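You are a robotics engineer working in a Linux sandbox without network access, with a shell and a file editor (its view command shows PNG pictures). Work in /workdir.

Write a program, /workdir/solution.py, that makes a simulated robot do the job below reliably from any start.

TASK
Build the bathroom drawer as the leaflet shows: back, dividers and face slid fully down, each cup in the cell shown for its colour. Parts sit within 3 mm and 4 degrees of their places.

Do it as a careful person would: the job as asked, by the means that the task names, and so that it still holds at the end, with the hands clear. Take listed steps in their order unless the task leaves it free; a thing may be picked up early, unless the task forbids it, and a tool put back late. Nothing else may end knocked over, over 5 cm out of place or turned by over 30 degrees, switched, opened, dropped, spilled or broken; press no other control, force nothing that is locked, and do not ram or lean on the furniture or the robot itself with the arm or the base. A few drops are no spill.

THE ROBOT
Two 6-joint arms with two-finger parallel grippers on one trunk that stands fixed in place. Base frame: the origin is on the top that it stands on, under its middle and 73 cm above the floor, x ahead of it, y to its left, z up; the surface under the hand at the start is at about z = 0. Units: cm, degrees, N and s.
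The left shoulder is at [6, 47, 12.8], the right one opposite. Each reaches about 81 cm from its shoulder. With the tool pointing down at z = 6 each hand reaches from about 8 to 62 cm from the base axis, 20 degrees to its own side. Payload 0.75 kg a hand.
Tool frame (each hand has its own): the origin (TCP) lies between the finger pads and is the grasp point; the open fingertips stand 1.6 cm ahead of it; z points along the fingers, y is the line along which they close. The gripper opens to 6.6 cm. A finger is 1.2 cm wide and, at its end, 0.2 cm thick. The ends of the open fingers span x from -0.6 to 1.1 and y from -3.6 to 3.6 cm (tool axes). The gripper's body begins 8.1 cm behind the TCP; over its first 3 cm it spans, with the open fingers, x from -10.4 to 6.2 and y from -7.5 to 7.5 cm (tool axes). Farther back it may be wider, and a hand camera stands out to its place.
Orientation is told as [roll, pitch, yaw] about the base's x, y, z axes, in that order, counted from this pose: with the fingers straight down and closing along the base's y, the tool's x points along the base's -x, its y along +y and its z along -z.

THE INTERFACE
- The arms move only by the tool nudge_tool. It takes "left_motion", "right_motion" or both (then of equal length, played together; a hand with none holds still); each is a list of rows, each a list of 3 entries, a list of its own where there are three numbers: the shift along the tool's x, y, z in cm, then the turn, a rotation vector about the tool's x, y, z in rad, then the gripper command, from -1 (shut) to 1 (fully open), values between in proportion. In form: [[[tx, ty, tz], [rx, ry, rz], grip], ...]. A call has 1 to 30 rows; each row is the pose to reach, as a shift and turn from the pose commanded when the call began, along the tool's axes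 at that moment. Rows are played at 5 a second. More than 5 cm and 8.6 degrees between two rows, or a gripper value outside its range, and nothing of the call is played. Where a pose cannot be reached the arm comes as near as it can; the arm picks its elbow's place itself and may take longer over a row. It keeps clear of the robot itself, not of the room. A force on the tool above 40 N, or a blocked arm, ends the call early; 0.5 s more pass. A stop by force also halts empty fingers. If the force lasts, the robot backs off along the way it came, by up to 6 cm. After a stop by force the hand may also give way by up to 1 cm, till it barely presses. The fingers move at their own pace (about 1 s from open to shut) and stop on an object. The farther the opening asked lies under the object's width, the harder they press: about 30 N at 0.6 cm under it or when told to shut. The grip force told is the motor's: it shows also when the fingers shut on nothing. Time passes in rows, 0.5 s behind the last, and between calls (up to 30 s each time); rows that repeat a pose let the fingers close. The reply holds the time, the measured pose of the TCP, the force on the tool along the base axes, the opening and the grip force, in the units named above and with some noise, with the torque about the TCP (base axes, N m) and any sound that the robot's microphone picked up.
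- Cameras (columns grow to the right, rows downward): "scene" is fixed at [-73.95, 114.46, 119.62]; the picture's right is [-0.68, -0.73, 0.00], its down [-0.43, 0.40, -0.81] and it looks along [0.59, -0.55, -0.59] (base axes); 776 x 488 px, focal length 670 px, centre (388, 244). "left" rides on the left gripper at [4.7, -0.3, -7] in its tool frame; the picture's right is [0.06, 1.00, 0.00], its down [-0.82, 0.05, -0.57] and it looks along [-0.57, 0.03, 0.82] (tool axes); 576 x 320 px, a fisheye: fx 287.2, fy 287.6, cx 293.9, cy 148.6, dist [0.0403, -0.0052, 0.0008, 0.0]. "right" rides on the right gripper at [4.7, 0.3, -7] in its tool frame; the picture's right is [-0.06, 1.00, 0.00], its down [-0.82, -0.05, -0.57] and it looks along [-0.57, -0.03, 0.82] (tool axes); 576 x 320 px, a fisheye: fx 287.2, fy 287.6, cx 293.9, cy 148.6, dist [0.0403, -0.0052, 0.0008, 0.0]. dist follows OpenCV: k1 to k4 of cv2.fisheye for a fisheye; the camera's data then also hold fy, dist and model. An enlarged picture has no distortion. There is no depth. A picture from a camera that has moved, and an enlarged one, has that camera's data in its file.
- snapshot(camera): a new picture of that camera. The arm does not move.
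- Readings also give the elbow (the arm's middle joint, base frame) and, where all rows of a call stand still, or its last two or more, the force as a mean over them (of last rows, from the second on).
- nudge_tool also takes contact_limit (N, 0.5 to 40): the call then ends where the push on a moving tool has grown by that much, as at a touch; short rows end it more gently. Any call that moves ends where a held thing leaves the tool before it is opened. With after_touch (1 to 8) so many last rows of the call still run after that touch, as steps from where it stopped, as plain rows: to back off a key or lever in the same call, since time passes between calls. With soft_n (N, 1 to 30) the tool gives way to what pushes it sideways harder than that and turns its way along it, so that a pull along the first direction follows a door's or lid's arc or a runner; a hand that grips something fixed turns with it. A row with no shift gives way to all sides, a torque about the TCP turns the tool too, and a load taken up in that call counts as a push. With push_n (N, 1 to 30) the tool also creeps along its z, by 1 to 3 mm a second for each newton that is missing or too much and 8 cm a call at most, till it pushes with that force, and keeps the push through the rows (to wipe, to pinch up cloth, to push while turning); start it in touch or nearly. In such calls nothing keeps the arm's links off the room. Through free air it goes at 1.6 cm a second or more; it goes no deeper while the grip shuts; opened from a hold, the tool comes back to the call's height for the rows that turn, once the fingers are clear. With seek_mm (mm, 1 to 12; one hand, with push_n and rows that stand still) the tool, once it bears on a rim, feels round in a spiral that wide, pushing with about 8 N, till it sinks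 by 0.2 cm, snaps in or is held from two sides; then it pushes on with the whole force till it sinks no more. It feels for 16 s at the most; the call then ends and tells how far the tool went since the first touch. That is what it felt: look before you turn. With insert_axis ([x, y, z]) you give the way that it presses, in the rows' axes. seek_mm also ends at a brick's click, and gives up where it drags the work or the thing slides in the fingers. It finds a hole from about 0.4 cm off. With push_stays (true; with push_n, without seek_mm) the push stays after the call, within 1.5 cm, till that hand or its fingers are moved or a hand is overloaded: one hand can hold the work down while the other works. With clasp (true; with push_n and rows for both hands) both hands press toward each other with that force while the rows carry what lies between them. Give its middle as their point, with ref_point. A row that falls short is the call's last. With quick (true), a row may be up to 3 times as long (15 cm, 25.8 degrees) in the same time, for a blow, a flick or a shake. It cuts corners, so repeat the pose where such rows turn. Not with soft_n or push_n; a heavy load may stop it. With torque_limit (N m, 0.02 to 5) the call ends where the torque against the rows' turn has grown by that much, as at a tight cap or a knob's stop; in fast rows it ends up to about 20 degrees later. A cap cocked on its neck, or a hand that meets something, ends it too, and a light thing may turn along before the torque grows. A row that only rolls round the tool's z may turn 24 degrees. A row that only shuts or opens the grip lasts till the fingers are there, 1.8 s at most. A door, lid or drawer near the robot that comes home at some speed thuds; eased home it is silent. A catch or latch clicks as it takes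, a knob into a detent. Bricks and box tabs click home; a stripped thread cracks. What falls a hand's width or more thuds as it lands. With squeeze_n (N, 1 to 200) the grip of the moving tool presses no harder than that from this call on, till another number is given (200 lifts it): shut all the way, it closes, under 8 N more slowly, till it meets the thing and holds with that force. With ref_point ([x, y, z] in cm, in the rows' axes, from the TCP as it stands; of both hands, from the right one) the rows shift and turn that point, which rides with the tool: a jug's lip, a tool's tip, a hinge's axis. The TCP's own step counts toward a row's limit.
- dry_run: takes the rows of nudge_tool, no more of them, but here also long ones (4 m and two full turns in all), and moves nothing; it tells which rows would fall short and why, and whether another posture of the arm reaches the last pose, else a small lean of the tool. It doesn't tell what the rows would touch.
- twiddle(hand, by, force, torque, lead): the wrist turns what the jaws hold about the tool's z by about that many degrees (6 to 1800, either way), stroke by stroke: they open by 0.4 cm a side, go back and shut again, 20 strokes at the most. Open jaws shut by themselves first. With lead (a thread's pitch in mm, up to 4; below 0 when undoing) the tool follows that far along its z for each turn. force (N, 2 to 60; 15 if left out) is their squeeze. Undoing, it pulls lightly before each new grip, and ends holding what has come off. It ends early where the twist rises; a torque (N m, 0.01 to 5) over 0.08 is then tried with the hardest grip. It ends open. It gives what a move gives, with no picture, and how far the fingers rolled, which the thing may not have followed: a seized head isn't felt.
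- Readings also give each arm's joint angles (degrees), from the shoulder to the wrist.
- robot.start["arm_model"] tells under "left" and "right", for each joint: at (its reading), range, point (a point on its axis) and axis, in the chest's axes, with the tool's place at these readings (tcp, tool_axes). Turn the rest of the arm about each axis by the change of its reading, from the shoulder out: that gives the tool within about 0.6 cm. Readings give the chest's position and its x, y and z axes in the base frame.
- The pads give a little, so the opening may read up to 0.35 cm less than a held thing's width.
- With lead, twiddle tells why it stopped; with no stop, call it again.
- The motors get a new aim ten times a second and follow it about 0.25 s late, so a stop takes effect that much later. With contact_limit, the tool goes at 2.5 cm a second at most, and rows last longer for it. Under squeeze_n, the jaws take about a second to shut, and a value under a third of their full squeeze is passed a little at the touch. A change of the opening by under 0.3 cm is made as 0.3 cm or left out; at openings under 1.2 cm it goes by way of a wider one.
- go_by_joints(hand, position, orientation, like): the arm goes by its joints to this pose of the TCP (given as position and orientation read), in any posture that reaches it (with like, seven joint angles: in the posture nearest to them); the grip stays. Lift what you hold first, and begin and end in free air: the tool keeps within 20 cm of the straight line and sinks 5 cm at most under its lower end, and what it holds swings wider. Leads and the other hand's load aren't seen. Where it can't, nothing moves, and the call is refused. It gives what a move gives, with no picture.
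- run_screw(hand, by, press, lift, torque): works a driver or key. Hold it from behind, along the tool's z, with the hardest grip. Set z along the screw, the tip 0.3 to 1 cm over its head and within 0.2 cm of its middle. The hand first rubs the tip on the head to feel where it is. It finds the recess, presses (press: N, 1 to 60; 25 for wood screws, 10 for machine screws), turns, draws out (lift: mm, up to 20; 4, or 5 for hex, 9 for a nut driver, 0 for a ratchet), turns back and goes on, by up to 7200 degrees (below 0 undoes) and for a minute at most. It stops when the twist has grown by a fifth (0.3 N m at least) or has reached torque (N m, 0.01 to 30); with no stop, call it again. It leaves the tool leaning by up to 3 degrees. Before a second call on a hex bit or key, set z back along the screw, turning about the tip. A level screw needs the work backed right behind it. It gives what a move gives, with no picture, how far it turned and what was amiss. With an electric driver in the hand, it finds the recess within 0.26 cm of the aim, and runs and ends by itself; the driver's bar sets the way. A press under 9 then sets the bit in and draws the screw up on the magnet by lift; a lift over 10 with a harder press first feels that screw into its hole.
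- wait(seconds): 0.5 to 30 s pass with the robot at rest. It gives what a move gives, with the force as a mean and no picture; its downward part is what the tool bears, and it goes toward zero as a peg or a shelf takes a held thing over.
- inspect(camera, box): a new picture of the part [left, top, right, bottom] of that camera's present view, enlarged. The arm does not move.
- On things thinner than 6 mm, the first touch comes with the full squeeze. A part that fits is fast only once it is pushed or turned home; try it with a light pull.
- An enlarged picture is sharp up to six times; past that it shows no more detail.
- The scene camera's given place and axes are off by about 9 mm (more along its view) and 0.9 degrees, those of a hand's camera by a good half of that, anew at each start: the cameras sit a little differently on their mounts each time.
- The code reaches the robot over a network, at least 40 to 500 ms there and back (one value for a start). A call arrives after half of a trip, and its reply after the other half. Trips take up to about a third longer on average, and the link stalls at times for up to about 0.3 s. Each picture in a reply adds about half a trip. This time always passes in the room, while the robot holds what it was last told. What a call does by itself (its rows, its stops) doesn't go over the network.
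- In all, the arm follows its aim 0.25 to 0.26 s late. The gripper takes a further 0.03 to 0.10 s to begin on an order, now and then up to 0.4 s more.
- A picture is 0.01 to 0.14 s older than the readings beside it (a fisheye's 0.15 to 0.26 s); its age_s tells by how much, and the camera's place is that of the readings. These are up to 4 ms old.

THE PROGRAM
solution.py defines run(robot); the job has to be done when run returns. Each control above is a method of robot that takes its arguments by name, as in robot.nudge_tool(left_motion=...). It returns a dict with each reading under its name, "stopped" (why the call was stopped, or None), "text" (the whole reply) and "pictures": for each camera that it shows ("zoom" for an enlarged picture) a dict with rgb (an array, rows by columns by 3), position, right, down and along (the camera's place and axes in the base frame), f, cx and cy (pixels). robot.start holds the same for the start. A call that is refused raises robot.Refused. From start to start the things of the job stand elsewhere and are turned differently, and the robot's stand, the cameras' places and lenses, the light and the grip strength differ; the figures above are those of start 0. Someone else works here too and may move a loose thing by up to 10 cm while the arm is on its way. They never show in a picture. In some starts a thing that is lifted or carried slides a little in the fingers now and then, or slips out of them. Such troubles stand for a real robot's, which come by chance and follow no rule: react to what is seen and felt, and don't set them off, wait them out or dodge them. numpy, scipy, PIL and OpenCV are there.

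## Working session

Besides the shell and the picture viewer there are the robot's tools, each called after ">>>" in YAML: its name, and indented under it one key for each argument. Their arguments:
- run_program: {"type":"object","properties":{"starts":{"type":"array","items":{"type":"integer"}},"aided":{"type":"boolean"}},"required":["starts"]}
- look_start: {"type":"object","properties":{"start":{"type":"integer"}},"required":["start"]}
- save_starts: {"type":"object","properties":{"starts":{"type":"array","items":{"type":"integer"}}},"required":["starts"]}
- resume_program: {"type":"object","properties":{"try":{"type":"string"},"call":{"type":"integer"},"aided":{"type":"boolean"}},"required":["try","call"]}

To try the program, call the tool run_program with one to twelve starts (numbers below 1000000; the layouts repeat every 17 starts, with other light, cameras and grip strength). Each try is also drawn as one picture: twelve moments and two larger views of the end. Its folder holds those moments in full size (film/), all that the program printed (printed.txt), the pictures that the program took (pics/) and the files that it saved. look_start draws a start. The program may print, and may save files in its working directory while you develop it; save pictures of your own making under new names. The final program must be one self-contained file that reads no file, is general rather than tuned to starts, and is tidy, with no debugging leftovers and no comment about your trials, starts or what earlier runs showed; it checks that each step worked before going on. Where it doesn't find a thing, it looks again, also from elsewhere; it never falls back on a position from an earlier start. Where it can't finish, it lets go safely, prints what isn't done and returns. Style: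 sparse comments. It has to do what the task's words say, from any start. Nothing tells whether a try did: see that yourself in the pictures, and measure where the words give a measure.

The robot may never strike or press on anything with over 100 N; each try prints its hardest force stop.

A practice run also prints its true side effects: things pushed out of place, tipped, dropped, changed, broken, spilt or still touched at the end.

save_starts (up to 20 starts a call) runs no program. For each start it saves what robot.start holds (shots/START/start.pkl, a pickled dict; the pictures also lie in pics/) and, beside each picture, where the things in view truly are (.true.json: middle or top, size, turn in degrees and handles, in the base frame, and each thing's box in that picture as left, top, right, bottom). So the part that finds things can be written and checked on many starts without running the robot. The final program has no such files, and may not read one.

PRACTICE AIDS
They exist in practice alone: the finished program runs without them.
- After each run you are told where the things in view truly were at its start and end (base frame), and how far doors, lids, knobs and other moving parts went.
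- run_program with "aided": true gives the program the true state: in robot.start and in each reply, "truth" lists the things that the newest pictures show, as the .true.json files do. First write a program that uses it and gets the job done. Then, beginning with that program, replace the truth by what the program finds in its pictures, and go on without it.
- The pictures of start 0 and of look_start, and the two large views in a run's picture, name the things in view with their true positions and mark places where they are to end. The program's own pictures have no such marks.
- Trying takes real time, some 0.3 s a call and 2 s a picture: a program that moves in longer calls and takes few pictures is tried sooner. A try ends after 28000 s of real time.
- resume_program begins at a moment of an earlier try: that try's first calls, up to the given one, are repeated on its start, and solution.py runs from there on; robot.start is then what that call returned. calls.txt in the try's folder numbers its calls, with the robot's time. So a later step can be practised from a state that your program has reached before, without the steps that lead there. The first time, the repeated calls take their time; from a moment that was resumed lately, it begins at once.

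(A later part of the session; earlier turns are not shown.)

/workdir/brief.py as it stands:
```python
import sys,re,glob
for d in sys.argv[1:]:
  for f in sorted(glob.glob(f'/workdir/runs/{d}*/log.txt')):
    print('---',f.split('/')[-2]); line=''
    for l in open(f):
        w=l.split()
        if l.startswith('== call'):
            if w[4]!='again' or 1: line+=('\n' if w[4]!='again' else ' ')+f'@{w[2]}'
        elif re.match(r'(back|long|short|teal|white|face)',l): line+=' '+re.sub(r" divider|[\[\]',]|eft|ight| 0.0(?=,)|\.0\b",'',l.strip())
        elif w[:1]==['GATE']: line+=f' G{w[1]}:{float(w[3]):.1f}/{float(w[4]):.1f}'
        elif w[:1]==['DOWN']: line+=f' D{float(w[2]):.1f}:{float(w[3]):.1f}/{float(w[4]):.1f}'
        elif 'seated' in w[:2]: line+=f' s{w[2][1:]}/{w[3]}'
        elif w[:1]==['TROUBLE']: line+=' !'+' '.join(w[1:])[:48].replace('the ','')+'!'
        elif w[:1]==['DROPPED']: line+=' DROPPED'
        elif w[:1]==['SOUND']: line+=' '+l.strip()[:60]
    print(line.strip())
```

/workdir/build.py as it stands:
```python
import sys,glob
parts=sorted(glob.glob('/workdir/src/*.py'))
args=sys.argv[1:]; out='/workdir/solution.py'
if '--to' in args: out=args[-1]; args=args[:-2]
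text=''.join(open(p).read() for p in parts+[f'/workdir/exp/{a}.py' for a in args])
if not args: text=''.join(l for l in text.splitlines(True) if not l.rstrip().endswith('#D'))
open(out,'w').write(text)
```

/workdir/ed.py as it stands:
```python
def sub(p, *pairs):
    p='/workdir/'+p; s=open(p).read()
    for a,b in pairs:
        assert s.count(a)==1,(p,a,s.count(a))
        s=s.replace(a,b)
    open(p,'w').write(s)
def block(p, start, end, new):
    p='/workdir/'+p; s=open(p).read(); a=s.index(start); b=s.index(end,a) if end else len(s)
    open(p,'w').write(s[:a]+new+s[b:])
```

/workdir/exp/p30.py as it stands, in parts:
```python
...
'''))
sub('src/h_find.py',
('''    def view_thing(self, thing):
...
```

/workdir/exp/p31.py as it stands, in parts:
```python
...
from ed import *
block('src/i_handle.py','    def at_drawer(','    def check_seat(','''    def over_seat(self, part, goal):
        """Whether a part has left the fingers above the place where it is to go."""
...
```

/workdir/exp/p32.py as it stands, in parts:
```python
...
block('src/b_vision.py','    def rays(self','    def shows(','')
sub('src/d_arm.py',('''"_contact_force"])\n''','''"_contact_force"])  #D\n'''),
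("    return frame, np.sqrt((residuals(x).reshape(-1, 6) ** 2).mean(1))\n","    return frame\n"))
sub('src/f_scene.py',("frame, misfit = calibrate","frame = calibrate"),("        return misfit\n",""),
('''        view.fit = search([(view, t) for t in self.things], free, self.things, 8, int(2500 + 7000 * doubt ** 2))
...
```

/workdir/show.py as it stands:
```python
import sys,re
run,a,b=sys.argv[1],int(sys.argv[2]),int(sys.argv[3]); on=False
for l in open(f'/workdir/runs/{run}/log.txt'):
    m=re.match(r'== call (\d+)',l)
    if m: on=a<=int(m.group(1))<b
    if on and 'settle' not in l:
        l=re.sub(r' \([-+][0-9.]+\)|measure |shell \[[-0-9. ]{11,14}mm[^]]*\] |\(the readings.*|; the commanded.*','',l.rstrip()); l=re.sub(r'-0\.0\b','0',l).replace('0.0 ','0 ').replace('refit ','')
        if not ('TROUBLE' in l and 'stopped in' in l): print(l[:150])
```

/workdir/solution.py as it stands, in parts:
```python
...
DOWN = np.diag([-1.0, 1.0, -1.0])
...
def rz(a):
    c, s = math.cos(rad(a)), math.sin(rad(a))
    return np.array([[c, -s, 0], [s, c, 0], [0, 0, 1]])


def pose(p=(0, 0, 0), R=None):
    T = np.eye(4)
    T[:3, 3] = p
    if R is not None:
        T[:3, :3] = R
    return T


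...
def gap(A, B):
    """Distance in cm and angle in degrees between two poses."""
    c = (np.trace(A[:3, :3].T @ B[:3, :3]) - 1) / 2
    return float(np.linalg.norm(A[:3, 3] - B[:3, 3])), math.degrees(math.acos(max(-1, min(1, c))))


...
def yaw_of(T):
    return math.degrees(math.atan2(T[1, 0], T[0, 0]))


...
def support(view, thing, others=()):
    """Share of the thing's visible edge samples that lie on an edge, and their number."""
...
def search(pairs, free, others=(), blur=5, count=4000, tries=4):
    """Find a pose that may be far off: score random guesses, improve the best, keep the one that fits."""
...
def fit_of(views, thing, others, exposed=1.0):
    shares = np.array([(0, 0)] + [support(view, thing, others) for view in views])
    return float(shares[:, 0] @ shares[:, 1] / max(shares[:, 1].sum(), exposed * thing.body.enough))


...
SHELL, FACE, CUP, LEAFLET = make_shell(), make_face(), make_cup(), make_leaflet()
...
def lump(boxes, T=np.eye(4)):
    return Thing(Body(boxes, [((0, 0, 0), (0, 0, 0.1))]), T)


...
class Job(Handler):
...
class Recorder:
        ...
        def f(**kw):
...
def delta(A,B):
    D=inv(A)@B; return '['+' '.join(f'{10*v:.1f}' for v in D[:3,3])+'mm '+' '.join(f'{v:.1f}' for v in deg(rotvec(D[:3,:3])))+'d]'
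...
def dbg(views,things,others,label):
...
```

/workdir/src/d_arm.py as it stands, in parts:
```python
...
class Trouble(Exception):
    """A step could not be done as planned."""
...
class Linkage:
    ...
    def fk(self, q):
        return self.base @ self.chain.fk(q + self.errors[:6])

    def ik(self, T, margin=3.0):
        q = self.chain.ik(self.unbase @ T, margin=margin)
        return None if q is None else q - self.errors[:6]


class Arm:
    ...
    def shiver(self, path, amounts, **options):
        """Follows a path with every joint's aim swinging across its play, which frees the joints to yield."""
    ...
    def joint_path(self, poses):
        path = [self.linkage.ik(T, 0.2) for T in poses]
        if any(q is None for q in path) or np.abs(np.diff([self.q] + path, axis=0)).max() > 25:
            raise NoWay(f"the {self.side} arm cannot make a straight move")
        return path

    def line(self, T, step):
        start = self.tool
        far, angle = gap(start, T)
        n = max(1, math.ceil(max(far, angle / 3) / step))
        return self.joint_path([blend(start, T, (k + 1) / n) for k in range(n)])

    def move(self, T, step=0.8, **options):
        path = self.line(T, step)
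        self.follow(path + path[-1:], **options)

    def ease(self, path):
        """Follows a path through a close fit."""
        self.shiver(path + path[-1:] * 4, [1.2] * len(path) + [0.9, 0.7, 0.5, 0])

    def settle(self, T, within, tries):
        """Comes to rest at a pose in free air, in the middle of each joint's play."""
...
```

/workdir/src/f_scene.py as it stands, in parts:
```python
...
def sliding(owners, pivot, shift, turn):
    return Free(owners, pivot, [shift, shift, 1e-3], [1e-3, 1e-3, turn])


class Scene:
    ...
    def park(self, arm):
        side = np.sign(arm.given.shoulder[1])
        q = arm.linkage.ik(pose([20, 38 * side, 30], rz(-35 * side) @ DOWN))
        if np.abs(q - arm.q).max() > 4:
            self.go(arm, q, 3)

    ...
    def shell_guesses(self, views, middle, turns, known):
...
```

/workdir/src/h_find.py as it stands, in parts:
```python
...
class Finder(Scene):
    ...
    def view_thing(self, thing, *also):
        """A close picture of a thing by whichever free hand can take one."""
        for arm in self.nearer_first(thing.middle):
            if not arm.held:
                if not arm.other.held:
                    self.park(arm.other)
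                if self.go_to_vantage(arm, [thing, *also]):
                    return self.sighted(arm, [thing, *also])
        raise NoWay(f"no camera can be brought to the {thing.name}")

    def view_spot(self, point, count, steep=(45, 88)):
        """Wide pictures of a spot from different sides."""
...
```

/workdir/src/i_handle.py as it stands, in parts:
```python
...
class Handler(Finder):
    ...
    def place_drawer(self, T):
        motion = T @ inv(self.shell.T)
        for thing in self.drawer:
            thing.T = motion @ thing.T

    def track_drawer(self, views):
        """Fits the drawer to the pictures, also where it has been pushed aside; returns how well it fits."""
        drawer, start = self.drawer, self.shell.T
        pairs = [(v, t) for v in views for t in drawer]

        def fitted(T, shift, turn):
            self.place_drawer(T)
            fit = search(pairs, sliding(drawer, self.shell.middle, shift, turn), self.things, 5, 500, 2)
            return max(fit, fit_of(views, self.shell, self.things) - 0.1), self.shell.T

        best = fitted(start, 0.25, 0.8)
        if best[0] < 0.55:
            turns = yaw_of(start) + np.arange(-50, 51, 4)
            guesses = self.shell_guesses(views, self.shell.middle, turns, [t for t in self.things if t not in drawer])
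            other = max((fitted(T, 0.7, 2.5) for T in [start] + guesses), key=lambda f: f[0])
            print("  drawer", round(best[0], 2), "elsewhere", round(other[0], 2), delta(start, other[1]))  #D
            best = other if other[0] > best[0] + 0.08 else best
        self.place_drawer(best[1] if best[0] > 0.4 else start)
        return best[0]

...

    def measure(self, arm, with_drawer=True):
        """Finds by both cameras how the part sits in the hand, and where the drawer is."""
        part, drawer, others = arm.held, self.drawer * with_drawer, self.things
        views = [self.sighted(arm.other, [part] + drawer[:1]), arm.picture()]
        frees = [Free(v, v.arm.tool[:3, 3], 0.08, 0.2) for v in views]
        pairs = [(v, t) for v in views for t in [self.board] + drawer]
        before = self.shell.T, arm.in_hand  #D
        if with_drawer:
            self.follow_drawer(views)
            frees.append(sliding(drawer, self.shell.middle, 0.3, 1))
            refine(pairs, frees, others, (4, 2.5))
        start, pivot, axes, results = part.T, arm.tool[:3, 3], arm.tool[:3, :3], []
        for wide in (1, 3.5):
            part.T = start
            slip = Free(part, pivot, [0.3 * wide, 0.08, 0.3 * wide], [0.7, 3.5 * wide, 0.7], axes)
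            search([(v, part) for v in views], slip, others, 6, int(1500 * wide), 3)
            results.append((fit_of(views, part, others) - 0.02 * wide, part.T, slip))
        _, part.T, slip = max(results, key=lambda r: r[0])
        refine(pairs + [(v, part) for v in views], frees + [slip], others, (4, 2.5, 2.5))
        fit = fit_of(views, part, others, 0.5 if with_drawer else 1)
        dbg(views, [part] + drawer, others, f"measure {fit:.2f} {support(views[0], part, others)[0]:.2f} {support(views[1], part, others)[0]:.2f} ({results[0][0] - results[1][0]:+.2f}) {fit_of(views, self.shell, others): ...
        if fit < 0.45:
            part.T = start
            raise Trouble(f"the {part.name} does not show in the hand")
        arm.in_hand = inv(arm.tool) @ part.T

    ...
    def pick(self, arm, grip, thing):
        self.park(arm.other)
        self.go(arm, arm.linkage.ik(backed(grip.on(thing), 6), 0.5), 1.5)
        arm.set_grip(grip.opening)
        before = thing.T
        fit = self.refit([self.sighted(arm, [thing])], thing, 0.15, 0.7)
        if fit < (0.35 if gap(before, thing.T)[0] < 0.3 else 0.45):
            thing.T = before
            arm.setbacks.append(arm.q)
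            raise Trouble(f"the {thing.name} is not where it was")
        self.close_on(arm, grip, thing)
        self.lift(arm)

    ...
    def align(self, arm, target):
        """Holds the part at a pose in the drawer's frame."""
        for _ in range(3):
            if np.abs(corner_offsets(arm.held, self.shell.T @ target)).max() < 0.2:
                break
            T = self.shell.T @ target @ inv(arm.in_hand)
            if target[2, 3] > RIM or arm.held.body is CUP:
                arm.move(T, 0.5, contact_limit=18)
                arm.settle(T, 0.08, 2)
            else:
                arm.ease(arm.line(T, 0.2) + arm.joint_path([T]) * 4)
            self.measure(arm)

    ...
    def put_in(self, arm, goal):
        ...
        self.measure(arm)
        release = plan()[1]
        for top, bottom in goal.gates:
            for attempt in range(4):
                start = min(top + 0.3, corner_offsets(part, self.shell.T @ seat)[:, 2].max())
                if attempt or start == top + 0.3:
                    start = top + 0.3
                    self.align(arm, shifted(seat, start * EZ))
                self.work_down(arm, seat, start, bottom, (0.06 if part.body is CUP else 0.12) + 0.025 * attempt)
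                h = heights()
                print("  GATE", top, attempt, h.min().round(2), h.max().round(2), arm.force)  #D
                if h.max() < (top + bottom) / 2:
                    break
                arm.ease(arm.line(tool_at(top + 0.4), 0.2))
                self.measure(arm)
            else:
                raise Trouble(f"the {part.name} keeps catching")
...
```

View /tmp/m.png

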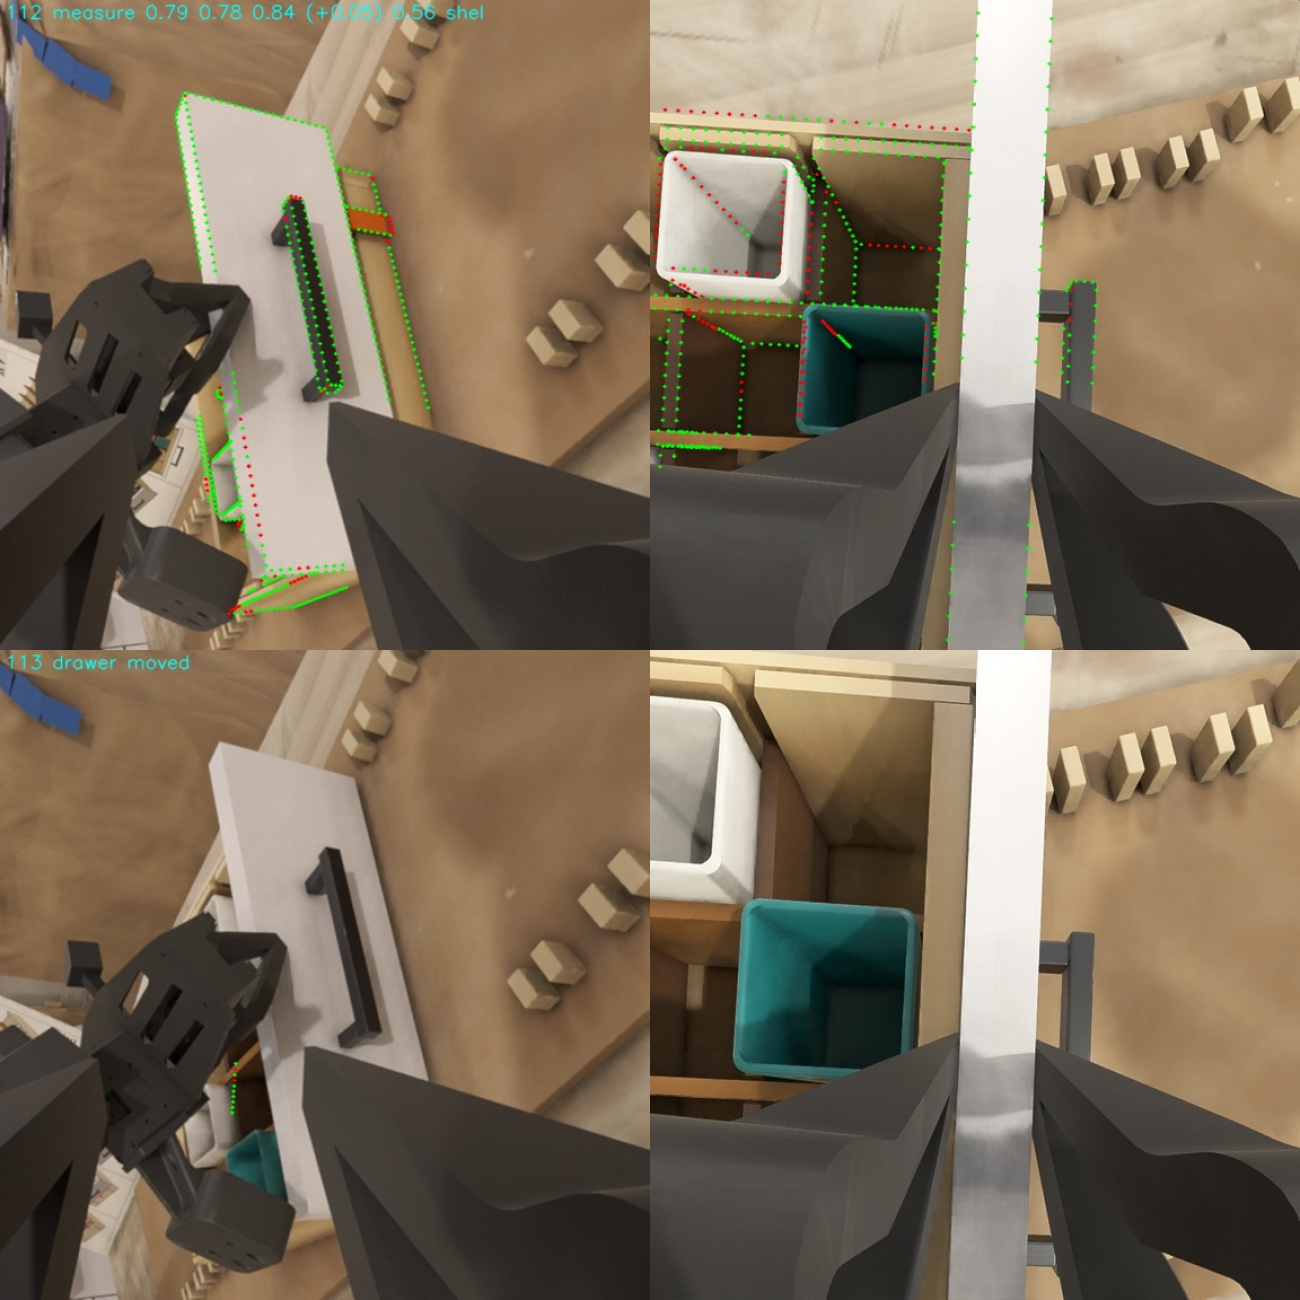

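```bash
cd /workdir && grep -H "elsewhere" runs/01[89]*/log.txt runs/02*/log.txt | sed 's/runs.//; s/.log.txt:  drawer//; s/ -*0.0mm -*0.0 -*0.0//' | awk '{d=$4-$2; if (d>0.03 || $2<0.48) print}' | cut -c1-70 | head -50; grep -H "elsewhere" runs/01[89]*/log.txt runs/02*/log.txt | wc -l
```

```text
018_start35 0.47 elsewhere 0.47 [-0.2 0.6 -0.0d]
018_start37 0.5 elsewhere 0.54 [-1.2 -0.2 -0.3d]
024_start50 0.2 elsewhere 0.36 [117.2 11.2 -0.1mm 0.0 0.0 12.5d]
024_start50 0.18 elsewhere 0.57 [52.5 -2.4 -0.1mm 0.0 0.0 12.9d]
024_start56 0.46 elsewhere 0.48 [0.7 0.9 -0.2d]
024_start56 0.46 elsewhere 0.46 [-0.1 0.4 -0.2d]
024_start58 0.45 elsewhere 0.45 [1.6 1.8 0.3d]
024_start60 0.35 elsewhere 0.36 [2.7 1.3 0.9d]
024_start61 0.46 elsewhere 0.46 [0.4 -1.2 -0.0d]
024_start63 0.46 elsewhere 0.46 [0.4 0.4 -0.1d]
024_start63 0.46 elsewhere 0.46 [-0.1 1.3 0.1d]
024_start63 0.47 elsewhere 0.47 [0.4 1.2 -0.0d]
025_start74 0.47 elsewhere 0.47 [0.2 0.1 0.4d]
025_start74 0.46 elsewhere 0.46 [0.2 0.1 0.4d]
025_start74 0.47 elsewhere 0.48 [0.4 -0.0 0.3d]
025_start74 0.46 elsewhere 0.47 [0.4 0.1 0.2d]
025_start76 0.46 elsewhere 0.46 [0.0 -0.2 0.2d]
025_start76 0.47 elsewhere 0.47 [0.3 -0.1 0.2d]
025_start76 0.46 elsewhere 0.46 [-0.7 -0.4 -0.1d]
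025_start77 0.44 elsewhere 0.44 [1.3 0.6 0.4d]
025_start77 0.45 elsewhere 0.45 [1.4 0.7 0.5d]
025_start77 0.47 elsewhere 0.47 [1.5 0.2 0.5d]
025_start79 0.45 elsewhere 0.45 [-0.0 -0.0 0.1d]
025_start79 0.45 elsewhere 0.45 [0.6 0.3 0.2d]
025_start79 0.47 elsewhere 0.47 [0.1 0.4 0.1d]
025_start79 0.47 elsewhere 0.47 [0.3 -1.5 -0.1d]
025_start80 0.47 elsewhere 0.48 [0.3 -0.1 0.1d]
025_start81 0.51 elsewhere 0.61 [29.0 218.9 -29.8d]
025_start81 0.12 elsewhere 0.22 [-19.0 -49.9 29.9d]
025_start81 0.12 elsewhere 0.37 [106.2 -121.6 30.0d]
212
```

```bash
cd /workdir && python brief.py 025_start84 025_start76 025_start79 025_start71 025_start80 025_start82 | grep -e '!' -e '---' | cut -c1-420
```

```text
--- 025_start84
@140 long 0.4 (r -1.6 3.6 0) !right arm was stopped: stopped in row 1 (rig! @178 DROPPED long 3 (r 1.6 3.6 36) G6.4:5.6/6.1 G6.4:5.5/6.4 G6.4:5.6/6.0 G5.8:5.0/5.1 D0.0:0.1/0.2 s.91/0.03
@571 teal cup 3.1 (l -0.7 5.7 36) !cup cannot be put in as it is held! @619 teal cup 5.7 (l -0.4 -0.1 7.3 25) 34.   7.   1.2 @629 teal cup 1.8 (r -0 -0.5 5.8 24) G4.5:3.7/3.8 D0.6:0.1/0.1 s.93/-0.03
--- 025_start76
@400 short 4.4 (l 4.7 3.6 12) !short divider cannot be put in as it is held! @420 short 12.3 (l 4.3 -0.1 3.7 11) (r 0 0.9 180) (l 4.7 3.6 12) G6.4:6.1/6.2 G6.4:6.0/6.2 G6.4:5.7/5.7 G2.2:1.5/1.5 D0.0:0.4/0.4 s.95/-0.02
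--- 025_start79
@202 long 0.7 (r -1.6 3.6 12) G6.4:5.7/6.0 G5.8:4.7/6.0 G5.8:4.6/6.1 G5.8:4.6/5.8 G5.8:4.6/6.6 !long divider keeps catching! @316 long 9.5 (r -1.2 0.2 3.6 2) (l 3 0.9 180) (r -1.6 3.6 12) G6.4:5.9/6.0 G5.8:4.7/5.8 G5.8:5.0/5.1 D0.0:0.0/0.5 s.86/-0.02
--- 025_start71
@467 teal cup 2 (l 0.5 5.8 24) !left arm was stopped: stopped in row 8 (left! @484 teal cup 2 (l 0.5 5.8 24) G4.5:3.8/3.9 D0.6:0.4/0.5 s.87/0.08
--- 025_start80
@327 short 0 (l 0 3.6 0) !left arm was stopped: stopped in row 10 (lef! @345 DROPPED short 0 (l 0 3.6 0) G6.4:5.8/5.9 G2.2:1.6/1.6 D0.0:0.3/0.4 s.88/0.02
@483 teal cup 3 (l 0.2 6.5 12) !cup cannot be put in as it is held! @529 teal cup 4.7 (l 0.2 -0.1 6 13) 40.   1.   1.2 @539 teal cup 1.3 (r 0 0.2 5.9 12) G4.5:3.7/3.8 D0.6:0.2/0.2 s.95/0.01
--- 025_start82
@67 back 0.8 (r 0 5.5 12) !right arm was stopped: stopped in row 15 (ri! @83 DROPPED back 5.8 (r -2 0.9 180) (l 2 5.5 0) G6.4:5.6/5.7 G5.8:5.0/5.1 D0.0:0.3/0.4 s.69/0.16
@438 teal cup 1.1 (l 0.2 5.9 12) !left arm cannot make a straight move! @492 teal cup 0.7 (l -0 -0 6.8 11) G4.5:3.3/3.3 D0.0:-0.0/0.0 s.97/0.03
@738 face 10.2 (r -4 -0.8 9 50) !right arm was stopped: stopped in row 7 (rig! @754 DROPPED face 10.2 (r -4 -0.8 9 50) G5.4:3.8/4.2 D0.0:0.2/0.8 D0.0:0.0/0.5 s.91/0.19
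```

```bash
cd /workdir && python show.py 025_start79 202 317 | cut -c1-130; python show.py 025_start81 141 210 | cut -c1-130; python show.py 025_start71 467 484
```

```text
== call 202 t=552.1 long divider
  #27 long divider 0.86 0.63
long divider 0.7 [('right', [-1.6, 0.0, 3.6], 12)]
  #28 long divider 0.63
  gripped 0.52 0.6 [0.2 0 0.1mm 0.1 0.1 -0.1d] [0.3 0.4 0.1]
  #29 0.78 0.78 0.80 0.73 slid [0.6 1.6 -0.8mm 0 -0.5 -0.1d] at [1.2 -0.5 89.8mm 0.4 0.7 0.1d]
  #30 0.86 0.87 0.84 0.71 slid [-0.1 0.5 0.1mm 0.4 0 0.1d] at [-1.1 -1.4 66.0mm 0.2 0.1 -0.1d]
  #31 0.85 0.85 0.82 0.71 slid [-0.1 -0.1 0.2mm 0.2 0.4 -0.1d] at [1.6 -0.4 58.9mm 0.1 -0.7 0.0d]
  GATE 6.4 0 5.73 6.04 [-0.6 -2.6 -1.1]
  #32 0.83 0.83 0.84 0.71 slid [-0.7 0.1 0.2mm -0.2 2.8 -0.2d] at [1.5 -0.3 53.1mm -0.3 -3.0 0.0d]
  GATE 5.8 0 4.67 5.95 [-0.9 -2.6  0.3]
  #33 0.86 0.87 0.86 0.72 slid [-0.3 0 -0.0mm -0.1 0.4 0.0d] at [0.7 -1.3 65.2mm -0.2 -0.6 -0.3d]
  #34 0.86 0.85 0.86 0.72 slid [0 0 -0.1mm 0 0 -0.1d] at [0.5 -0.1 62.7mm 0 -0.2 -0.0d]
  #35 0.86 0.85 0.86 0.72 slid [0 0 0.1mm 0 0.1 0.1d] at [2.1 -0.1 62.7mm 0 -0.5 -0.0d]
  #36 0.85 0.85 0.86 0.71 slid [-0.1 0.3 -0.3mm 0 0 0.1d] at [2.3 -0.5 62.0mm 0 -0.2 -0.1d]
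  #37 0.85 0.85 0.87 0.70 slid [-0.5 -0.2 0.3mm 0.4 3.2 0.0d] at [2.2 -0.2 53.5mm 0.2 -3.6 0.0d]
  GATE 5.8 1 4.57 6.12 [ 0.6  0.6 -1. ]
  #38 0.87 0.88 0.85 0.72 slid [0 0 -0.0mm 0 0.2 0.2d] at [0.2 -1.6 65.6mm -0.3 -0.7 -0.6d]
  #39 0.85 0.86 0.84 0.71 slid [0 0.1 0.0mm 0 0.1 0.2d] at [1.0 -0.9 62.1mm -0.1 -0.7 -0.2d]
  #40 0.86 0.86 0.85 0.72 slid [-0.2 -0.1 0.1mm 0 0.1 -0.0d] at [1.1 -0.2 60.9mm 0.1 -0.1 0.1d]
  #41 0.85 0.85 0.84 0.71 slid [-0.8 -0.1 -0.0mm 0.3 2.9 -0.1d] at [1.0 -0.3 51.9mm 0.3 -2.9 0.0d]
  GATE 5.8 2 4.58 5.8 [1.  1.7 0.6]
  #42 0.86 0.87 0.84 0.72 slid [-0.2 0.2 0.2mm -0.1 0.4 0.1d] at [0.8 -1.0 65.9mm -0.3 -0.9 -0.1d]
  #43 0.86 0.87 0.86 0.72 slid [0.1 0 0.1mm -0.1 -0.1 -0.0d] at [0.6 -0.7 62.5mm -0.2 -0.3 -0.0d]
  #44 0.86 0.87 0.86 0.71 slid [0.3 0 -0.1mm 0 0.1 -0.1d] at [2.0 -0.2 63.1mm 0 -0.5 -0.2d]
  #45 0.86 0.86 0.86 0.71 slid [-0.2 -0.1 -0.2mm -0.1 -0.1 -0.1d] at [2.2 -0.6 63.3mm -0.3 -0.5 0.1d]
  #46 0.87 0.87 0.87 0.71 slid [-1.0 0.2 0.4mm 0 4.4 0.0d] at [2.5 -0.6 56.0mm -0.1 -4.8 -0.1d]
  GATE 5.8 3 4.56 6.62 [-0.7 -0.4  0.4]
  #47 0.87 0.87 0.86 0.72 slid [-0.1 -0.6 -0.2mm -0.1 -0.1 0.1d] at [-0.6 -1.3 67.3mm -0.3 -0.6 -0.4d]
  TROUBLE the long divider keeps catching
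== call 316 t=799.1 again
long divider 9.5 [('right', [-1.2, 0.2, 3.6], 2), ('left', [3.0, 0.0, 0.9], 180), ('right', [-1.6, 0.0, 3.6], 12)]
  #48 0.84 0.84 0.84 0.22 slid [-1.6 -2.2 1.7mm -0.2 0.2 -0.4d]
  #49 0.84 0.83 0.87 0.26 slid [-0.3 -0.7 0.1mm -0.1 0 0.0d]
  gripped 0.52 0.6 [-1.0 -0.8 1.4mm 0.2 -0.3 0.1d] [-1.  -0.9 -0.4]
  #50 0.78 0.72 0.92 0.50 slid [0.1 0.4 0.8mm -0.6 -0.1 0.0d]
  gripped 0.52 0.6 [-0.4 0.2 -0.9mm 0 -0.1 0.0d] [-0.3 -1.  -0.5]
  drawer 0.49 elsewhere 0.5 [-0.5 0.3 0.0mm 0 0 0.1d]
  #51 0.79 0.79 0.79 0.77 slid [2.2 1.5 -0.5mm -0.2 -0.2 0.1d] at [2.4 -2.0 90.1mm -0.5 0.2 -0.3d]
  #52 0.80 0.80 0.80 0.75 slid [-0.1 0.4 -0.1mm 0 0.1 0.2d] at [-0.2 -0.4 69.4mm -0.1 -0.2 -0.2d]
  drawer 0.52 elsewhere 0.52 [-0.9 0.3 0.0mm 0 0 0.1d]
  #53 0.79 0.80 0.78 0.75 slid [-0.1 0.1 0.3mm -0.1 0 0.0d] at [2.0 -0.8 68.9mm -0.3 -0.4 -0.1d]
  drawer 0.51 elsewhere 0.51 [-0.6 0.5 0.0mm 0 0 0.0d]
  #54 0.82 0.82 0.82 0.75 slid [-0.2 0.1 0.1mm 0 -0.1 -0.0d] at [-0.1 0.3 67.4mm 0 0.1 -0.0d]
  drawer 0.53 elsewhere 0.53 [-0.7 0.4 0.0mm 0 0 0.0d]
  #55 0.82 0.82 0.81 0.76 slid [0.2 -0.2 -0.1mm 0 0.1 0.1d] at [0.5 -0.3 59.3mm 0 -0.2 0.0d]
  GATE 6.4 0 5.89 5.97 [-1.  -0.3 -1. ]
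  drawer 0.53 elsewhere 0.53 [-0.7 0.4 0.0mm 0 0 0.0d]
  #56 0.82 0.82 0.82 0.76 slid [-1.0 0 -0.3mm 0.3 2.4 0.0d] at [0.7 -0.3 52.5mm 0.4 -2.4 -0.0d]
  GATE 5.8 0 4.74 5.75 [-1.7 -4.3  1.2]
  drawer 0.53 elsewhere 0.53 [-0.8 0.5 0.0mm 0 0 0.0d]
  #57 0.83 0.83 0.82 0.76 slid [0.1 0 0.3mm -0.2 0.6 -0.0d] at [0.6 -0.5 65.4mm -0.2 -0.8 -0.1d]
  drawer 0.54 elsewhere 0.54 [-0.5 0.5 0.0mm 0 0 0.0d]
  #58 0.82 0.82 0.82 0.76 slid [-0.1 0.2 0.0mm 0 -0.1 -0.0d] at [-0.1 -0.4 61.8mm 0 -0.1 -0.0d]
  drawer 0.54 elsewhere 0.54 [-0.7 0.5 0.0mm 0 0 0.0d]
  #59 0.81 0.79 0.84 0.76 slid [-0.1 0 0.1mm 0.1 0 0.0d] at [-0.1 0 50.6mm 0.1 0.1 0.0d]
  GATE 5.8 1 5.04 5.07 [0.3 1.2 0.5]
  #60 0.83 0.81 0.85 0.74 slid [0 -0.1 -0.3mm -0.1 1.0 -0.1d] at [0.7 -0.2 2.5mm -0.2 -1.0 0.0d]
  DOWN 0 0 0.03 0.47 [-1.  -1.6 -1.1]
  #61 seated 0.86 -0.02 [0.2 -0.4 -0.3mm -0.1 0 0.0d]
== call 141 t=426.2 long divider
  #17 long divider 0.86 0.60
long divider 4.0 [('right', [-1.6, 0.0, 3.6], 36)]
  #18 long divider 0.74
  gripped 0.51 0.6 [-0.4 0.4 0.7mm -0.2 -0.2 -0.1d] [0.3 0.4 0.4]
  #19 0.87 0.91 0.75 0.67 slid [-1.3 0.2 0.7mm 0.2 -0.2 -0.1d] at [-1.8 -1.0 89.4mm -0.1 0.1 -0.0d]
  #20 0.85 0.89 0.72 0.68 slid [0.2 0 -0.1mm 0.2 0 -0.1d] at [0.6 -0.2 67.5mm 0.1 0 -0.1d]
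  #21 0.86 0.90 0.73 0.69 slid [0 0 0.1mm 0 -0.5 -0.3d] at [0 0.4 60.6mm 0.1 0.3 0.1d]
  GATE 6.4 0 6.0 6.12 [-1.8 -6.3 -1.9]
  #22 0.85 0.89 0.70 0.68 slid [0 0 0.2mm 0 0.1 0.2d] at [0.5 -1.0 66.4mm -0.2 -0.1 0.2d]
  #23 0.84 0.89 0.64 0.70 slid [-0.9 -0.1 0.2mm 0.1 3.2 0.1d] at [0.7 -0.1 57.4mm -0.1 -3.3 -0.2d]
  GATE 6.4 1 5.03 6.44 [1.6 5.8 0. ]
  #24 0.85 0.91 0.65 0.68 slid [0.4 0.2 0.1mm 0 0.1 -0.1d] at [0.1 0 67.4mm -0.1 -0.1 0.1d]
  #25 0.85 0.90 0.65 0.69 slid [-0.4 0.1 -0.1mm 0 0.8 -0.2d] at [1.0 0.4 59.2mm 0.2 -1.0 0.1d]
  GATE 6.4 2 5.71 6.13 [-0.6 -0.2  0.3]
  #26 0.85 0.90 0.65 0.68 slid [-0.1 0 -0.1mm -0.1 0.1 0.0d] at [-1.1 -0.1 67.3mm 0 0 -0.0d]
  #27 0.83 0.90 0.58 0.70 slid [-0.5 0 0.1mm 0.1 2.2 0.2d] at [0.7 0 57.9mm -0.1 -2.3 -0.1d]
  GATE 6.4 3 5.29 6.29 [0.5 2.6 1.1]
  #28 0.83 0.89 0.57 0.67 slid [0.3 0.1 0.3mm 0 0.1 -0.1d] at [-1.7 1.4 66.2mm 0.2 -0.1 -0.1d]
  TROUBLE the long divider keeps catching
== call 209 t=569.2 again
long divider 2.2 [('right', [-1.4, 0.0, 3.5], 42)]
  #29 0.75 0.79 0.52 0.67 slid [-0.4 0.1 -0.2mm -0.1 0 0.1d] at [0.2 -0.8 88.9mm -0.4 -0.1 0.0d]
  #30 0.84 0.89 0.57 0.68 slid [0.1 0 -0.1mm -0.2 -0.1 -0.1d] at [0.8 -0.4 69.8mm -0.2 0 0.4d]
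  #31 0.85 0.89 0.60 0.68 slid [-0.1 0 0.1mm -0.2 -0.1 0.2d] at [0.4 -1.1 69.0mm -0.6 0 -0.0d]
  #32 0.82 0.87 0.59 0.68 slid [0.2 0 0.2mm 0 -0.1 -0.0d] at [-0.3 0.9 65.0mm 0.3 0.1 0.1d]
  #33 0.85 0.90 0.53 0.69 slid [-0.1 0.1 -0.4mm 0.3 0.9 -0.1d] at [-0.2 -0.1 56.4mm 0.3 -0.9 -0.0d]
  GATE 6.4 0 5.46 5.83 [ 1.8  5.5 -0.6]
  #34 0.85 0.89 0.54 0.71 slid [0.1 0 -0.2mm 0 0 -0.1d] at [-0.4 -0.1 49.9mm 0.1 0.1 -0.1d]
  GATE 5.8 0 4.96 5.02 [ 0.3  0.1 -0.4]
  #35 0.78 0.84 0.64 0.69 slid [0.2 -0.1 0.6mm 0.1 -0.4 -0.1d] at [-0.4 0.6 3.4mm -0.1 0.4 0.2d]
  DOWN 0 0 0.25 0.44 [-1.7 -4.9 -0.5]
  #36 seated 0.87 -0.03 [0 0.2 -0.3mm 0.1 0 -0.0d]
== call 467 t=1017.1 teal cup
  #62 cup 0.91 0.46 0.39 0.35 0.57 0.46
  cup teal 0.73 [28.2 28.3  4.2]
teal cup 2.0 [('left', [0.5, 0.0, 5.8], 24)]
  #63 cup 0.55
  STOP 483 nudge_tool stopped in row 8 (left hand): the force on the tool changed by as much as was asked
```

```bash
cd /workdir && cat > exp/p33.py <<'E'
import sys; sys.path.insert(0,'/workdir')
from ed import *
block('src/i_handle.py','    def track_drawer(','    def measure(','''    def fit_drawer(self, views, T, shift, turn):
        """Fits the drawer to the pictures from a first guess; returns how well it fits, and its pose."""
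        self.place_drawer(T)
        drawer = self.drawer
        search([(v, t) for v in views for t in drawer], sliding(drawer, self.shell.middle, shift, turn), self.things, 5, 500, 2)
        shares = np.array([support(v, t, self.things) for v in views for t in drawer])
        whole = shares[:, 0] @ shares[:, 1] / max(shares[:, 1].sum(), 100)
        return max(whole, fit_of(views, self.shell, self.things, 0.5) - 0.05), self.shell.T

    def track_drawer(self, views):
        """Follows small shifts of the drawer; tells whether the pictures still show it there."""
        start = self.shell.T
        fit, T = self.fit_drawer(views, start, 0.25, 0.8)
        if fit < 0.52:
            wider = self.fit_drawer(views, start, 0.7, 2.5)
            print("  drawer", round(fit, 2), "elsewhere", round(wider[0], 2), delta(start, wider[1]))  #D
            fit, T = wider if wider[0] > fit + 0.1 else (fit, T)
        self.place_drawer(T if fit > 0.36 else start)
        return fit > 0.36

    def find_drawer(self):
        """Looks for the drawer after it has been pushed aside."""
        start, middle = self.shell.T, self.shell.middle
        known = [t for t in self.things if t not in self.drawer]
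        self.unseen = [lump([(SHELL.low - (10, 10, 0), SHELL.high + (10, 10, 0))], start)]
        try:
            for steep in (55, 88), (45, 70), (35, 88):
                views = self.view_spot(middle, 3, steep)
                guesses = self.shell_guesses(views, middle, yaw_of(start) + np.arange(-70, 71, 4), known) if views else []
                fit, T = max((self.fit_drawer(views, T, 0.7, 2.5) for T in guesses + [start] * bool(views)),
                             key=lambda f: f[0], default=(0, start))
                print("  drawer found", len(views), round(fit, 2), delta(start, T))  #D
                self.drawer_lost = fit < 0.45
                self.place_drawer(start if self.drawer_lost else T)
                if not self.drawer_lost:
                    return
        finally:
            self.unseen = []
        raise Trouble("the drawer was not found again")

    def follow_drawer(self, views):
        before = self.shell.T
        self.drawer_lost = not self.track_drawer(views)
        far, angle = gap(before, self.shell.T)
        if self.drawer_lost or far > 1.5 or angle > 4:
            dbg(views, self.drawer, self.things, "drawer moved")  #D
            self.drawer_lost = True
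            raise Trouble("the drawer has been moved")

''')
sub('src/i_handle.py',
('''        self.drawer_lost = not self.track_drawer(views)
        far, angle = gap(before, self.shell.T)
        if self.drawer_lost or far''','''        shown = self.track_drawer(views)
        far, angle = gap(before, self.shell.T)
        if not shown or far'''),
('''                arm.move(T, 0.5, contact_limit=18)
                arm.settle(T, 0.08, 2)
            else:
                arm.ease(arm.line(T, 0.2) + arm.joint_path([T]) * 4)
''','''                arm.move(T, 0.5, contact_limit=18)
            else:
                arm.ease(arm.line(T, 0.2))
            arm.settle(T, 0.08, 2)
'''),
("(0.06 if part.body is CUP else 0.12) + 0.025 * attempt)","(0.06 if part.body is CUP else 0.12) * (1 + 0.35 * attempt))"))
sub('src/f_scene.py',
('''        q = arm.linkage.ik(pose([20, 38 * side, 30], rz(-35 * side) @ DOWN))
''','''        T = pose([34, 32 * side, 30], DOWN) if arm.held else pose([20, 38 * side, 30], rz(-35 * side) @ DOWN)
        q = arm.linkage.ik(T)
'''))
sub('src/h_find.py',
('''                if not arm.other.held:
                    self.park(arm.other)
                if self.go_to_v''','''                self.park(arm.other)
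                if self.go_to_v'''),
('''            if not arm.other.held:
                self.park(arm.other)
            options''','''            self.park(arm.other)
            options'''))
sub('src/d_arm.py',
("""        self.shiver(path + path[-1:] * 4, [1.2] * len(path) + [0.9, 0.7, 0.5, 0])
""","""        self.shiver(path + path[-1:] * 4, [1.2] * len(path) + [0.9, 0.7, 0.5, 0])
        print("    settle(ease)", delta(self.linkage.fk(path[-1]), self.tool), path[-1] - self.q)  #D
"""))
E
python exp/p33.py && python build.py harness && echo "025_start79 202" > resume.txt && cat >> solution.py <<'E'
_goals=Job.goals
Job.goals=lambda s:_goals(s)[:3]
Job.standing_proud=lambda s:[]
E
sed -n '/def find_drawer/,/def follow_drawer/p' src/i_handle.py >/dev/null
```

```text
(no output)
```

>>> resume_program:
  try: "025_start79"
  call: 202

```text
start 79: the program ran to its end; ended at 720 s after 66 calls; force stops 0; side effects: none; picture: runs/026_start79/film.png
truly, at the start (base frame, cm): drawer shell middle [33.6, 4.0, 4.7], turned -90.0 degrees; drawer back middle [31.5, -24.8, 4.4], turned 0.0 degrees; long divider middle [31.5, -16.0, 3.5], turned 0.0 degrees; long divider middle [31.5, -20.3, 3.5], turned 0.0 degrees; short divider middle [33.5, 23.0, 3.5], turned 0.0 degrees; short divider middle [33.5, 27.0, 3.5], turned 0.0 degrees; short divider middle [33.5, 31.0, 3.5], turned 0.0 degrees; square cup middle [14.3, 10.7, 3.8], turned -77.0 degrees; square cup middle [35.3, 38.5, 4.3], turned -90.0 degrees; square cup middle [42.9, 38.5, 4.3], turned -90.0 degrees; square cup middle [26.4, 48.4, 2.5], turned -75.0 degrees; bathroom drawer face middle [31.5, -31.3, 6.0], turned 0.0 degrees; drawer kit board middle [31.5, 4.0, 1.4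], turned -90.0 degrees; leaflet middle [56.8, 42.0, 13.3], turned -90.0 degrees
truly, at the end (base frame, cm): drawer shell middle [33.6, 4.0, 4.7], turned -90.0 degrees; drawer back middle [42.7, 4.0, 5.0], turned -90.0 degrees; long divider middle [36.5, 4.1, 4.1], turned 90.0 degrees; long divider middle [30.5, 4.0, 4.1], turned 90.0 degrees; short divider middle [33.5, 23.0, 3.5], turned 0.0 degrees; short divider middle [33.5, 27.0, 3.5], turned 0.0 degrees; short divider middle [33.5, 31.0, 3.5], turned 0.0 degrees; square cup middle [14.2, 10.7, 3.8], turned -78.0 degrees; square cup middle [35.3, 38.5, 4.3], turned -90.0 degrees; square cup middle [42.9, 38.5, 4.3], turned -90.0 degrees; square cup middle [26.4, 48.4, 2.5], turned -75.0 degrees; bathroom drawer face middle [31.5, -31.3, 6.0], turned 0.0 degrees; leaflet middle [56.8, 42.0, 13.3], turned -90.0 degrees
Not done:  | calls 66 pics 17 t 720.0 real 238 cpu 23
```

```bash
cd /workdir && sed 's/measure//; s/shell \[[^]]*\]//; s/slid \[[^]]*\]//; s/-0\.0\b/0/g' runs/026_start79/log.txt | cut -c1-125 | head -50; sed -n '/call 202/,/#31/p' runs/025_start79/log.txt | grep settle
```

```text
== call 202 t=0 long divider
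  #1 refit long divider 0.86 0.64
long divider 0.7 [('right', [-1.6, 0.0, 3.6], 12)] 
  #2 refit long divider 0.60
    settle [0.8 -0.9 -0.0mm 0.1 0.2 -0.1d] [ 0.03 -0.09  0.02  0.09  0.12  0.06]
    settle [-0.4 0.8 0.7mm 0 0 0.2d] [ 0.12 -0.12 -0.02  0.12  0.15 -0.05]
  gripped 0.52 0.6 [-0.8 0.7 0.6mm -0.1 -0.1 0.3d] [ 0.1 -1.1 -0.4]
  #3  0.79 0.78 0.80 (+0.05) 0.72   at [0 -1.4 89.8mm 0.2 0.2 0.5d]
    settle [-0.2 -0.9 -0.8mm 0.0 0 -0.0d] [ 0.04 -0.07 -0.2   0.07  0.2   0.03]
    settle [-2.5 -0.5 0.6mm 0.2 -0.4 -0.0d] [ 0.06 -0.02 -0.48  0.07  0.16  0.06]
  #4  0.87 0.87 0.85 (+0.05) 0.72   at [-2.2 0.4 66.0mm 0.4 0.4 -0.0d]
    settle [0.1 0.6 2.7mm 0.0 -0.3 0.0d] [ 0.04 -0.32 -0.21  0.09  0.17 -0.01]
    settle [1.6 -0.9 -3.8mm -0.1 0.3 -0.2d] [ 0.01 -0.25 -0.03  0.09  0.04 -0.  ]
  #5  0.85 0.85 0.85 (+0.05) 0.71   at [1.1 0.6 71.4mm -0.2 -0.3 0.3d]
    settle [-1.0 0.0 3.1mm -0.1 -0.2 -0.2d] [ 0.   -0.17 -0.42  0.12  0.43  0.01]
    settle [1.0 -0.2 -1.6mm 0.0 0 0.0d] [-0.01 -0.2  -0.11  0.12  0.19 -0.01]
  #6  0.86 0.87 0.85 (+0.05) 0.71   at [0.8 0.3 68.9mm 0 0 -0.0d]
    settle(ease) [-0.5 -0.1 -1.4mm 0.2 -0.1 -0.0d] [ 0.07  0.1   0.07 -0.12 -0.32  0.13]
  #7  0.88 0.89 0.85 (+0.05) 0.72   at [-1.0 0.1 58.6mm 0.1 0.3 0.0d]
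  GATE 6.4 0 5.81 5.92 [-1.  -2.2 -1. ]
    settle(ease) [0.5 0.3 -1.3mm 0.1 0.0 -0.1d] [ 0.06 -0.03  0.32 -0.09 -0.3   0.14]
  #8  0.83 0.83 0.84 (+0.05) 0.72   at [0.3 -0.3 51.9mm 0.2 -0.1 0.1d]
  GATE 5.8 0 5.18 5.2 [ 0.6 -0.2 -1.2]
    settle(ease) [-0.2 0.4 -2.2mm 0.1 0.3 0.1d] [ 0.15  0.37 -0.3  -0.27  0.15  0.17]
  #9  0.87 0.89 0.84 (+0.05) 0.71   at [-0.2 -0.2 3.5mm -0.4 -0.7 0.1d]
  DOWN 0 0 0.2 0.5 [-1.4 -2.6 -1.2]
  #10 seated 0.90 0.01 [0.1 -0.1 0.0mm -0.1 0.0 0.1d]
== call 265 t=706.9 last look
Not done: 
calls 66 pics 17 t 720.0 real 238 cpu 23
    settle [0.4 -0.9 -0.2mm 0.0 0.2 -0.1d] [ 0.02 -0.08  0.03  0.15  0.03 -0.03]
    settle [-0.2 0.0 0.2mm 0.1 -0.0 -0.1d] [ 0.08 -0.14  0.01  0.12  0.12 -0.04]
    settle [-1.0 -0.7 -1.0mm 0.2 -0.2 0.1d] [ 0.01 -0.08 -0.09  0.05 -0.13  0.07]
    settle [-1.3 1.1 1.0mm -0.2 -0.1 0.0d] [ 0.03 -0.06 -0.29  0.11 -0.01  0.08]
```

```bash
cd /workdir && python build.py harness && echo "025_start81 775" > resume.txt && cat >> solution.py <<'E'
_build=Job.build
def _b(s):
    m=s.shell.middle
    s.place_drawer(pose(m+(5,-6,0),rz(15))@pose(-m)@s.shell.T)
    return _build(s)
Job.build=_b
E
```

```text
(no output)
```

>>> resume_program:
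  try: "025_start81"
  call: 775

```text
start 81: the program ran to its end; ended at 2007 s after 125 calls; force stops 0; side effects: none; picture: runs/027_start81/film.png
truly, at the start (base frame, cm): drawer shell middle [31.0, 1.7, 4.7], turned -18.0 degrees; drawer back middle [30.4, -24.7, 4.4], turned -1.0 degrees; long divider middle [30.5, -15.9, 3.5], turned -1.0 degrees; long divider middle [30.5, -20.2, 3.5], turned -1.0 degrees; short divider middle [33.2, 23.1, 3.5], turned -1.0 degrees; short divider middle [33.2, 27.1, 3.5], turned -1.0 degrees; short divider middle [33.3, 31.1, 3.5], turned -1.0 degrees; square cup middle [22.9, 41.2, 4.3], turned 56.0 degrees; square cup middle [34.6, 42.6, 4.3], turned -79.0 degrees; square cup middle [42.8, 38.4, 4.3], turned -91.0 degrees; square cup middle [16.3, 22.5, 4.3], turned 165.0 degrees; bathroom drawer face middle [25.8, -40.9, 2.3], turned -40.0 degrees; leaflet middle [56.8, 42.0, 13.3], turned -90.0 degrees; drawer kit board middle [30.9, 4.1, 1.4], turned -91.0 degrees
truly, at the end (base frame, cm): drawer shell middle [31.1, 1.7, 4.7], turned -18.0 degrees; drawer back middle [33.9, 10.5, 5.0], turned -18.0 degrees; long divider middle [32.0, 4.5, 4.1], turned 162.0 degrees; long divider middle [30.2, -1.2, 4.1], turned -18.0 degrees; short divider middle [31.1, 1.7, 4.1], turned 72.0 degrees; short divider middle [25.3, 3.5, 4.1], turned 72.0 degrees; short divider middle [36.9, -0.1, 4.1], turned -107.0 degrees; square cup middle [32.2, -4.9, 4.9], turned 162.0 degrees; square cup middle [30.1, 8.4, 4.9], turned 162.0 degrees; square cup middle [39.6, -1.1, 4.9], turned -19.0 degrees; square cup middle [22.6, 4.3, 4.9], turned -108.0 degrees; bathroom drawer face middle [27.4,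 -9.8, 6.0], turned -18.0 degrees; leaflet middle [56.8, 42.0, 13.3], turned -90.0 degrees
TROUBLE the drawer has been moved | Not done:  | calls 125 pics 26 t 2007.0 real 495 cpu 74
```

```bash
cd /workdir && python show.py 027_start81 775 2000 | cut -c1-130
```

```text
== call 775 t=0 face
  #1 face 0.91 0.80
face 23.3 [('right', [0.0, -0.8, 0.9], 180), ('left', [6.3, -0.8, 9.0], 36), ('right', [0.0, -0.8, 9.0], 24)]
  #2 face 0.70
  gripped 1.56 1.6 [0.1 -0.1 0.7mm 0.1 -0.1 -0.1d] [-0.7 -1.   0. ]
  #3 0.82 0.87 0.70 0.08 slid [1.7 -0.9 2.0mm -0.8 0 0.1d]
  #4 0.81 0.87 0.65 0.09 slid [0.1 -0.1 0.3mm -0.1 0 -0.0d]
  gripped 1.56 1.6 [-1.0 0.5 -0.5mm 0.1 -0.2 0.0d] [-0.6  2.4 -0.1]
  #5 0.78 0.86 0.61 0.09 slid [0 0.4 -0.9mm -0.2 0.2 -0.1d]
  #6 0.79 0.86 0.64 0.11 slid [-0.1 0.2 -0.1mm 0 0 -0.1d]
  gripped 1.56 1.6 [0 -1.6 0.0mm 0.2 -0.1 -0.1d] [-0.8 -0.5  0.3]
  drawer 0.17 elsewhere 0.19 [-11.2 -4.8 0.0mm 0 0 -5.6d]
  #7 drawer moved
  TROUBLE the drawer has been moved
== call 847 t=1830.8 again
  drawer found 3 0.7 [-78.4 61.6 -0.0mm 0 0 -15.2d]
face 1.0 [('right', [-0.1, -0.8, 9.0], 24)]
  #8 0.84 0.85 0.80 0.69 slid [0.3 -0.7 1.8mm -0.1 0.2 0.1d] at [1.5 -9.4 93.6mm -0.1 -0.2 -0.2d]
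  #9 0.83 0.90 0.67 0.64 slid [0.5 -0.1 0.2mm -0.1 0 -0.0d] at [-0.5 0.2 56.7mm -0.1 0 -0.1d]
  #10 0.89 0.91 0.84 0.65 slid [-0.3 0.1 0.0mm -0.3 0.2 0.2d] at [0.2 0 40.8mm -0.1 -0.3 -0.0d]
  GATE 5.4 0 4.01 4.16 [ 0.2 -0.2 -4.1]
  #11 0.89 0.91 0.85 0.67 slid [-1.4 0.2 0.1mm -0.1 0.6 -0.1d] at [0.1 -0.5 1.6mm -0.1 -0.5 0.3d]
  DOWN 0 0 0.03 0.3 [ 0.1  0.7 -3.5]
  #12 seated 0.93 0.27 [0.2 -0.8 2.0mm -0.8 0 -0.1d]
== call 890 t=1958.9 last look
  #13 seated 0.83 -0.04 [-0.3 0.7 -0.6mm 0.1 -0.1 0.0d]
  #14 seated 0.74 -0.23 [0.2 0.8 -4.3mm -0.1 0.9 0.2d]
  #15 seated 0.80 -0.26 [-0.8 -0.9 -2.9mm -0.1 -0.1 -0.1d]
  #16 seated 0.73 0.44 [1.3 -0.6 1.5mm -1.3 -1.8 0.0d]
  #17 seated 0.86 0.03 [0.1 0.2 0.3mm 0.4 0 -0.0d]
  #18 seated 0.79 0.34 [1.0 0.1 2.8mm -0.8 0.4 -0.1d]
  #19 seated 0.85 0.10 [-0.4 -1.7 0.2mm -1.8 -0.4 -0.2d]
  #20 seated 0.86 0.18 [1.1 -0.3 0.4mm 0.1 -0.6 0.2d]
  #21 seated 0.88 0.00 [-0.7 0.9 -0.4mm 0.1 0.8 0.0d]
  #22 seated 0.74 0.00 [-0.2 0.1 -0.6mm -0.6 -0.9 -0.0d]
  #23 seated 0.95 -0.07 [-0.5 -0.7 -0.8mm 0.1 -0.1 -0.1d]
  #24 seated 0.91 0.28 [-0.3 -0.3 2.2mm -0.4 -0.9 0.0d]
Not done:
calls 125 pics 26 t 2007.0 real 495 cpu 74
```

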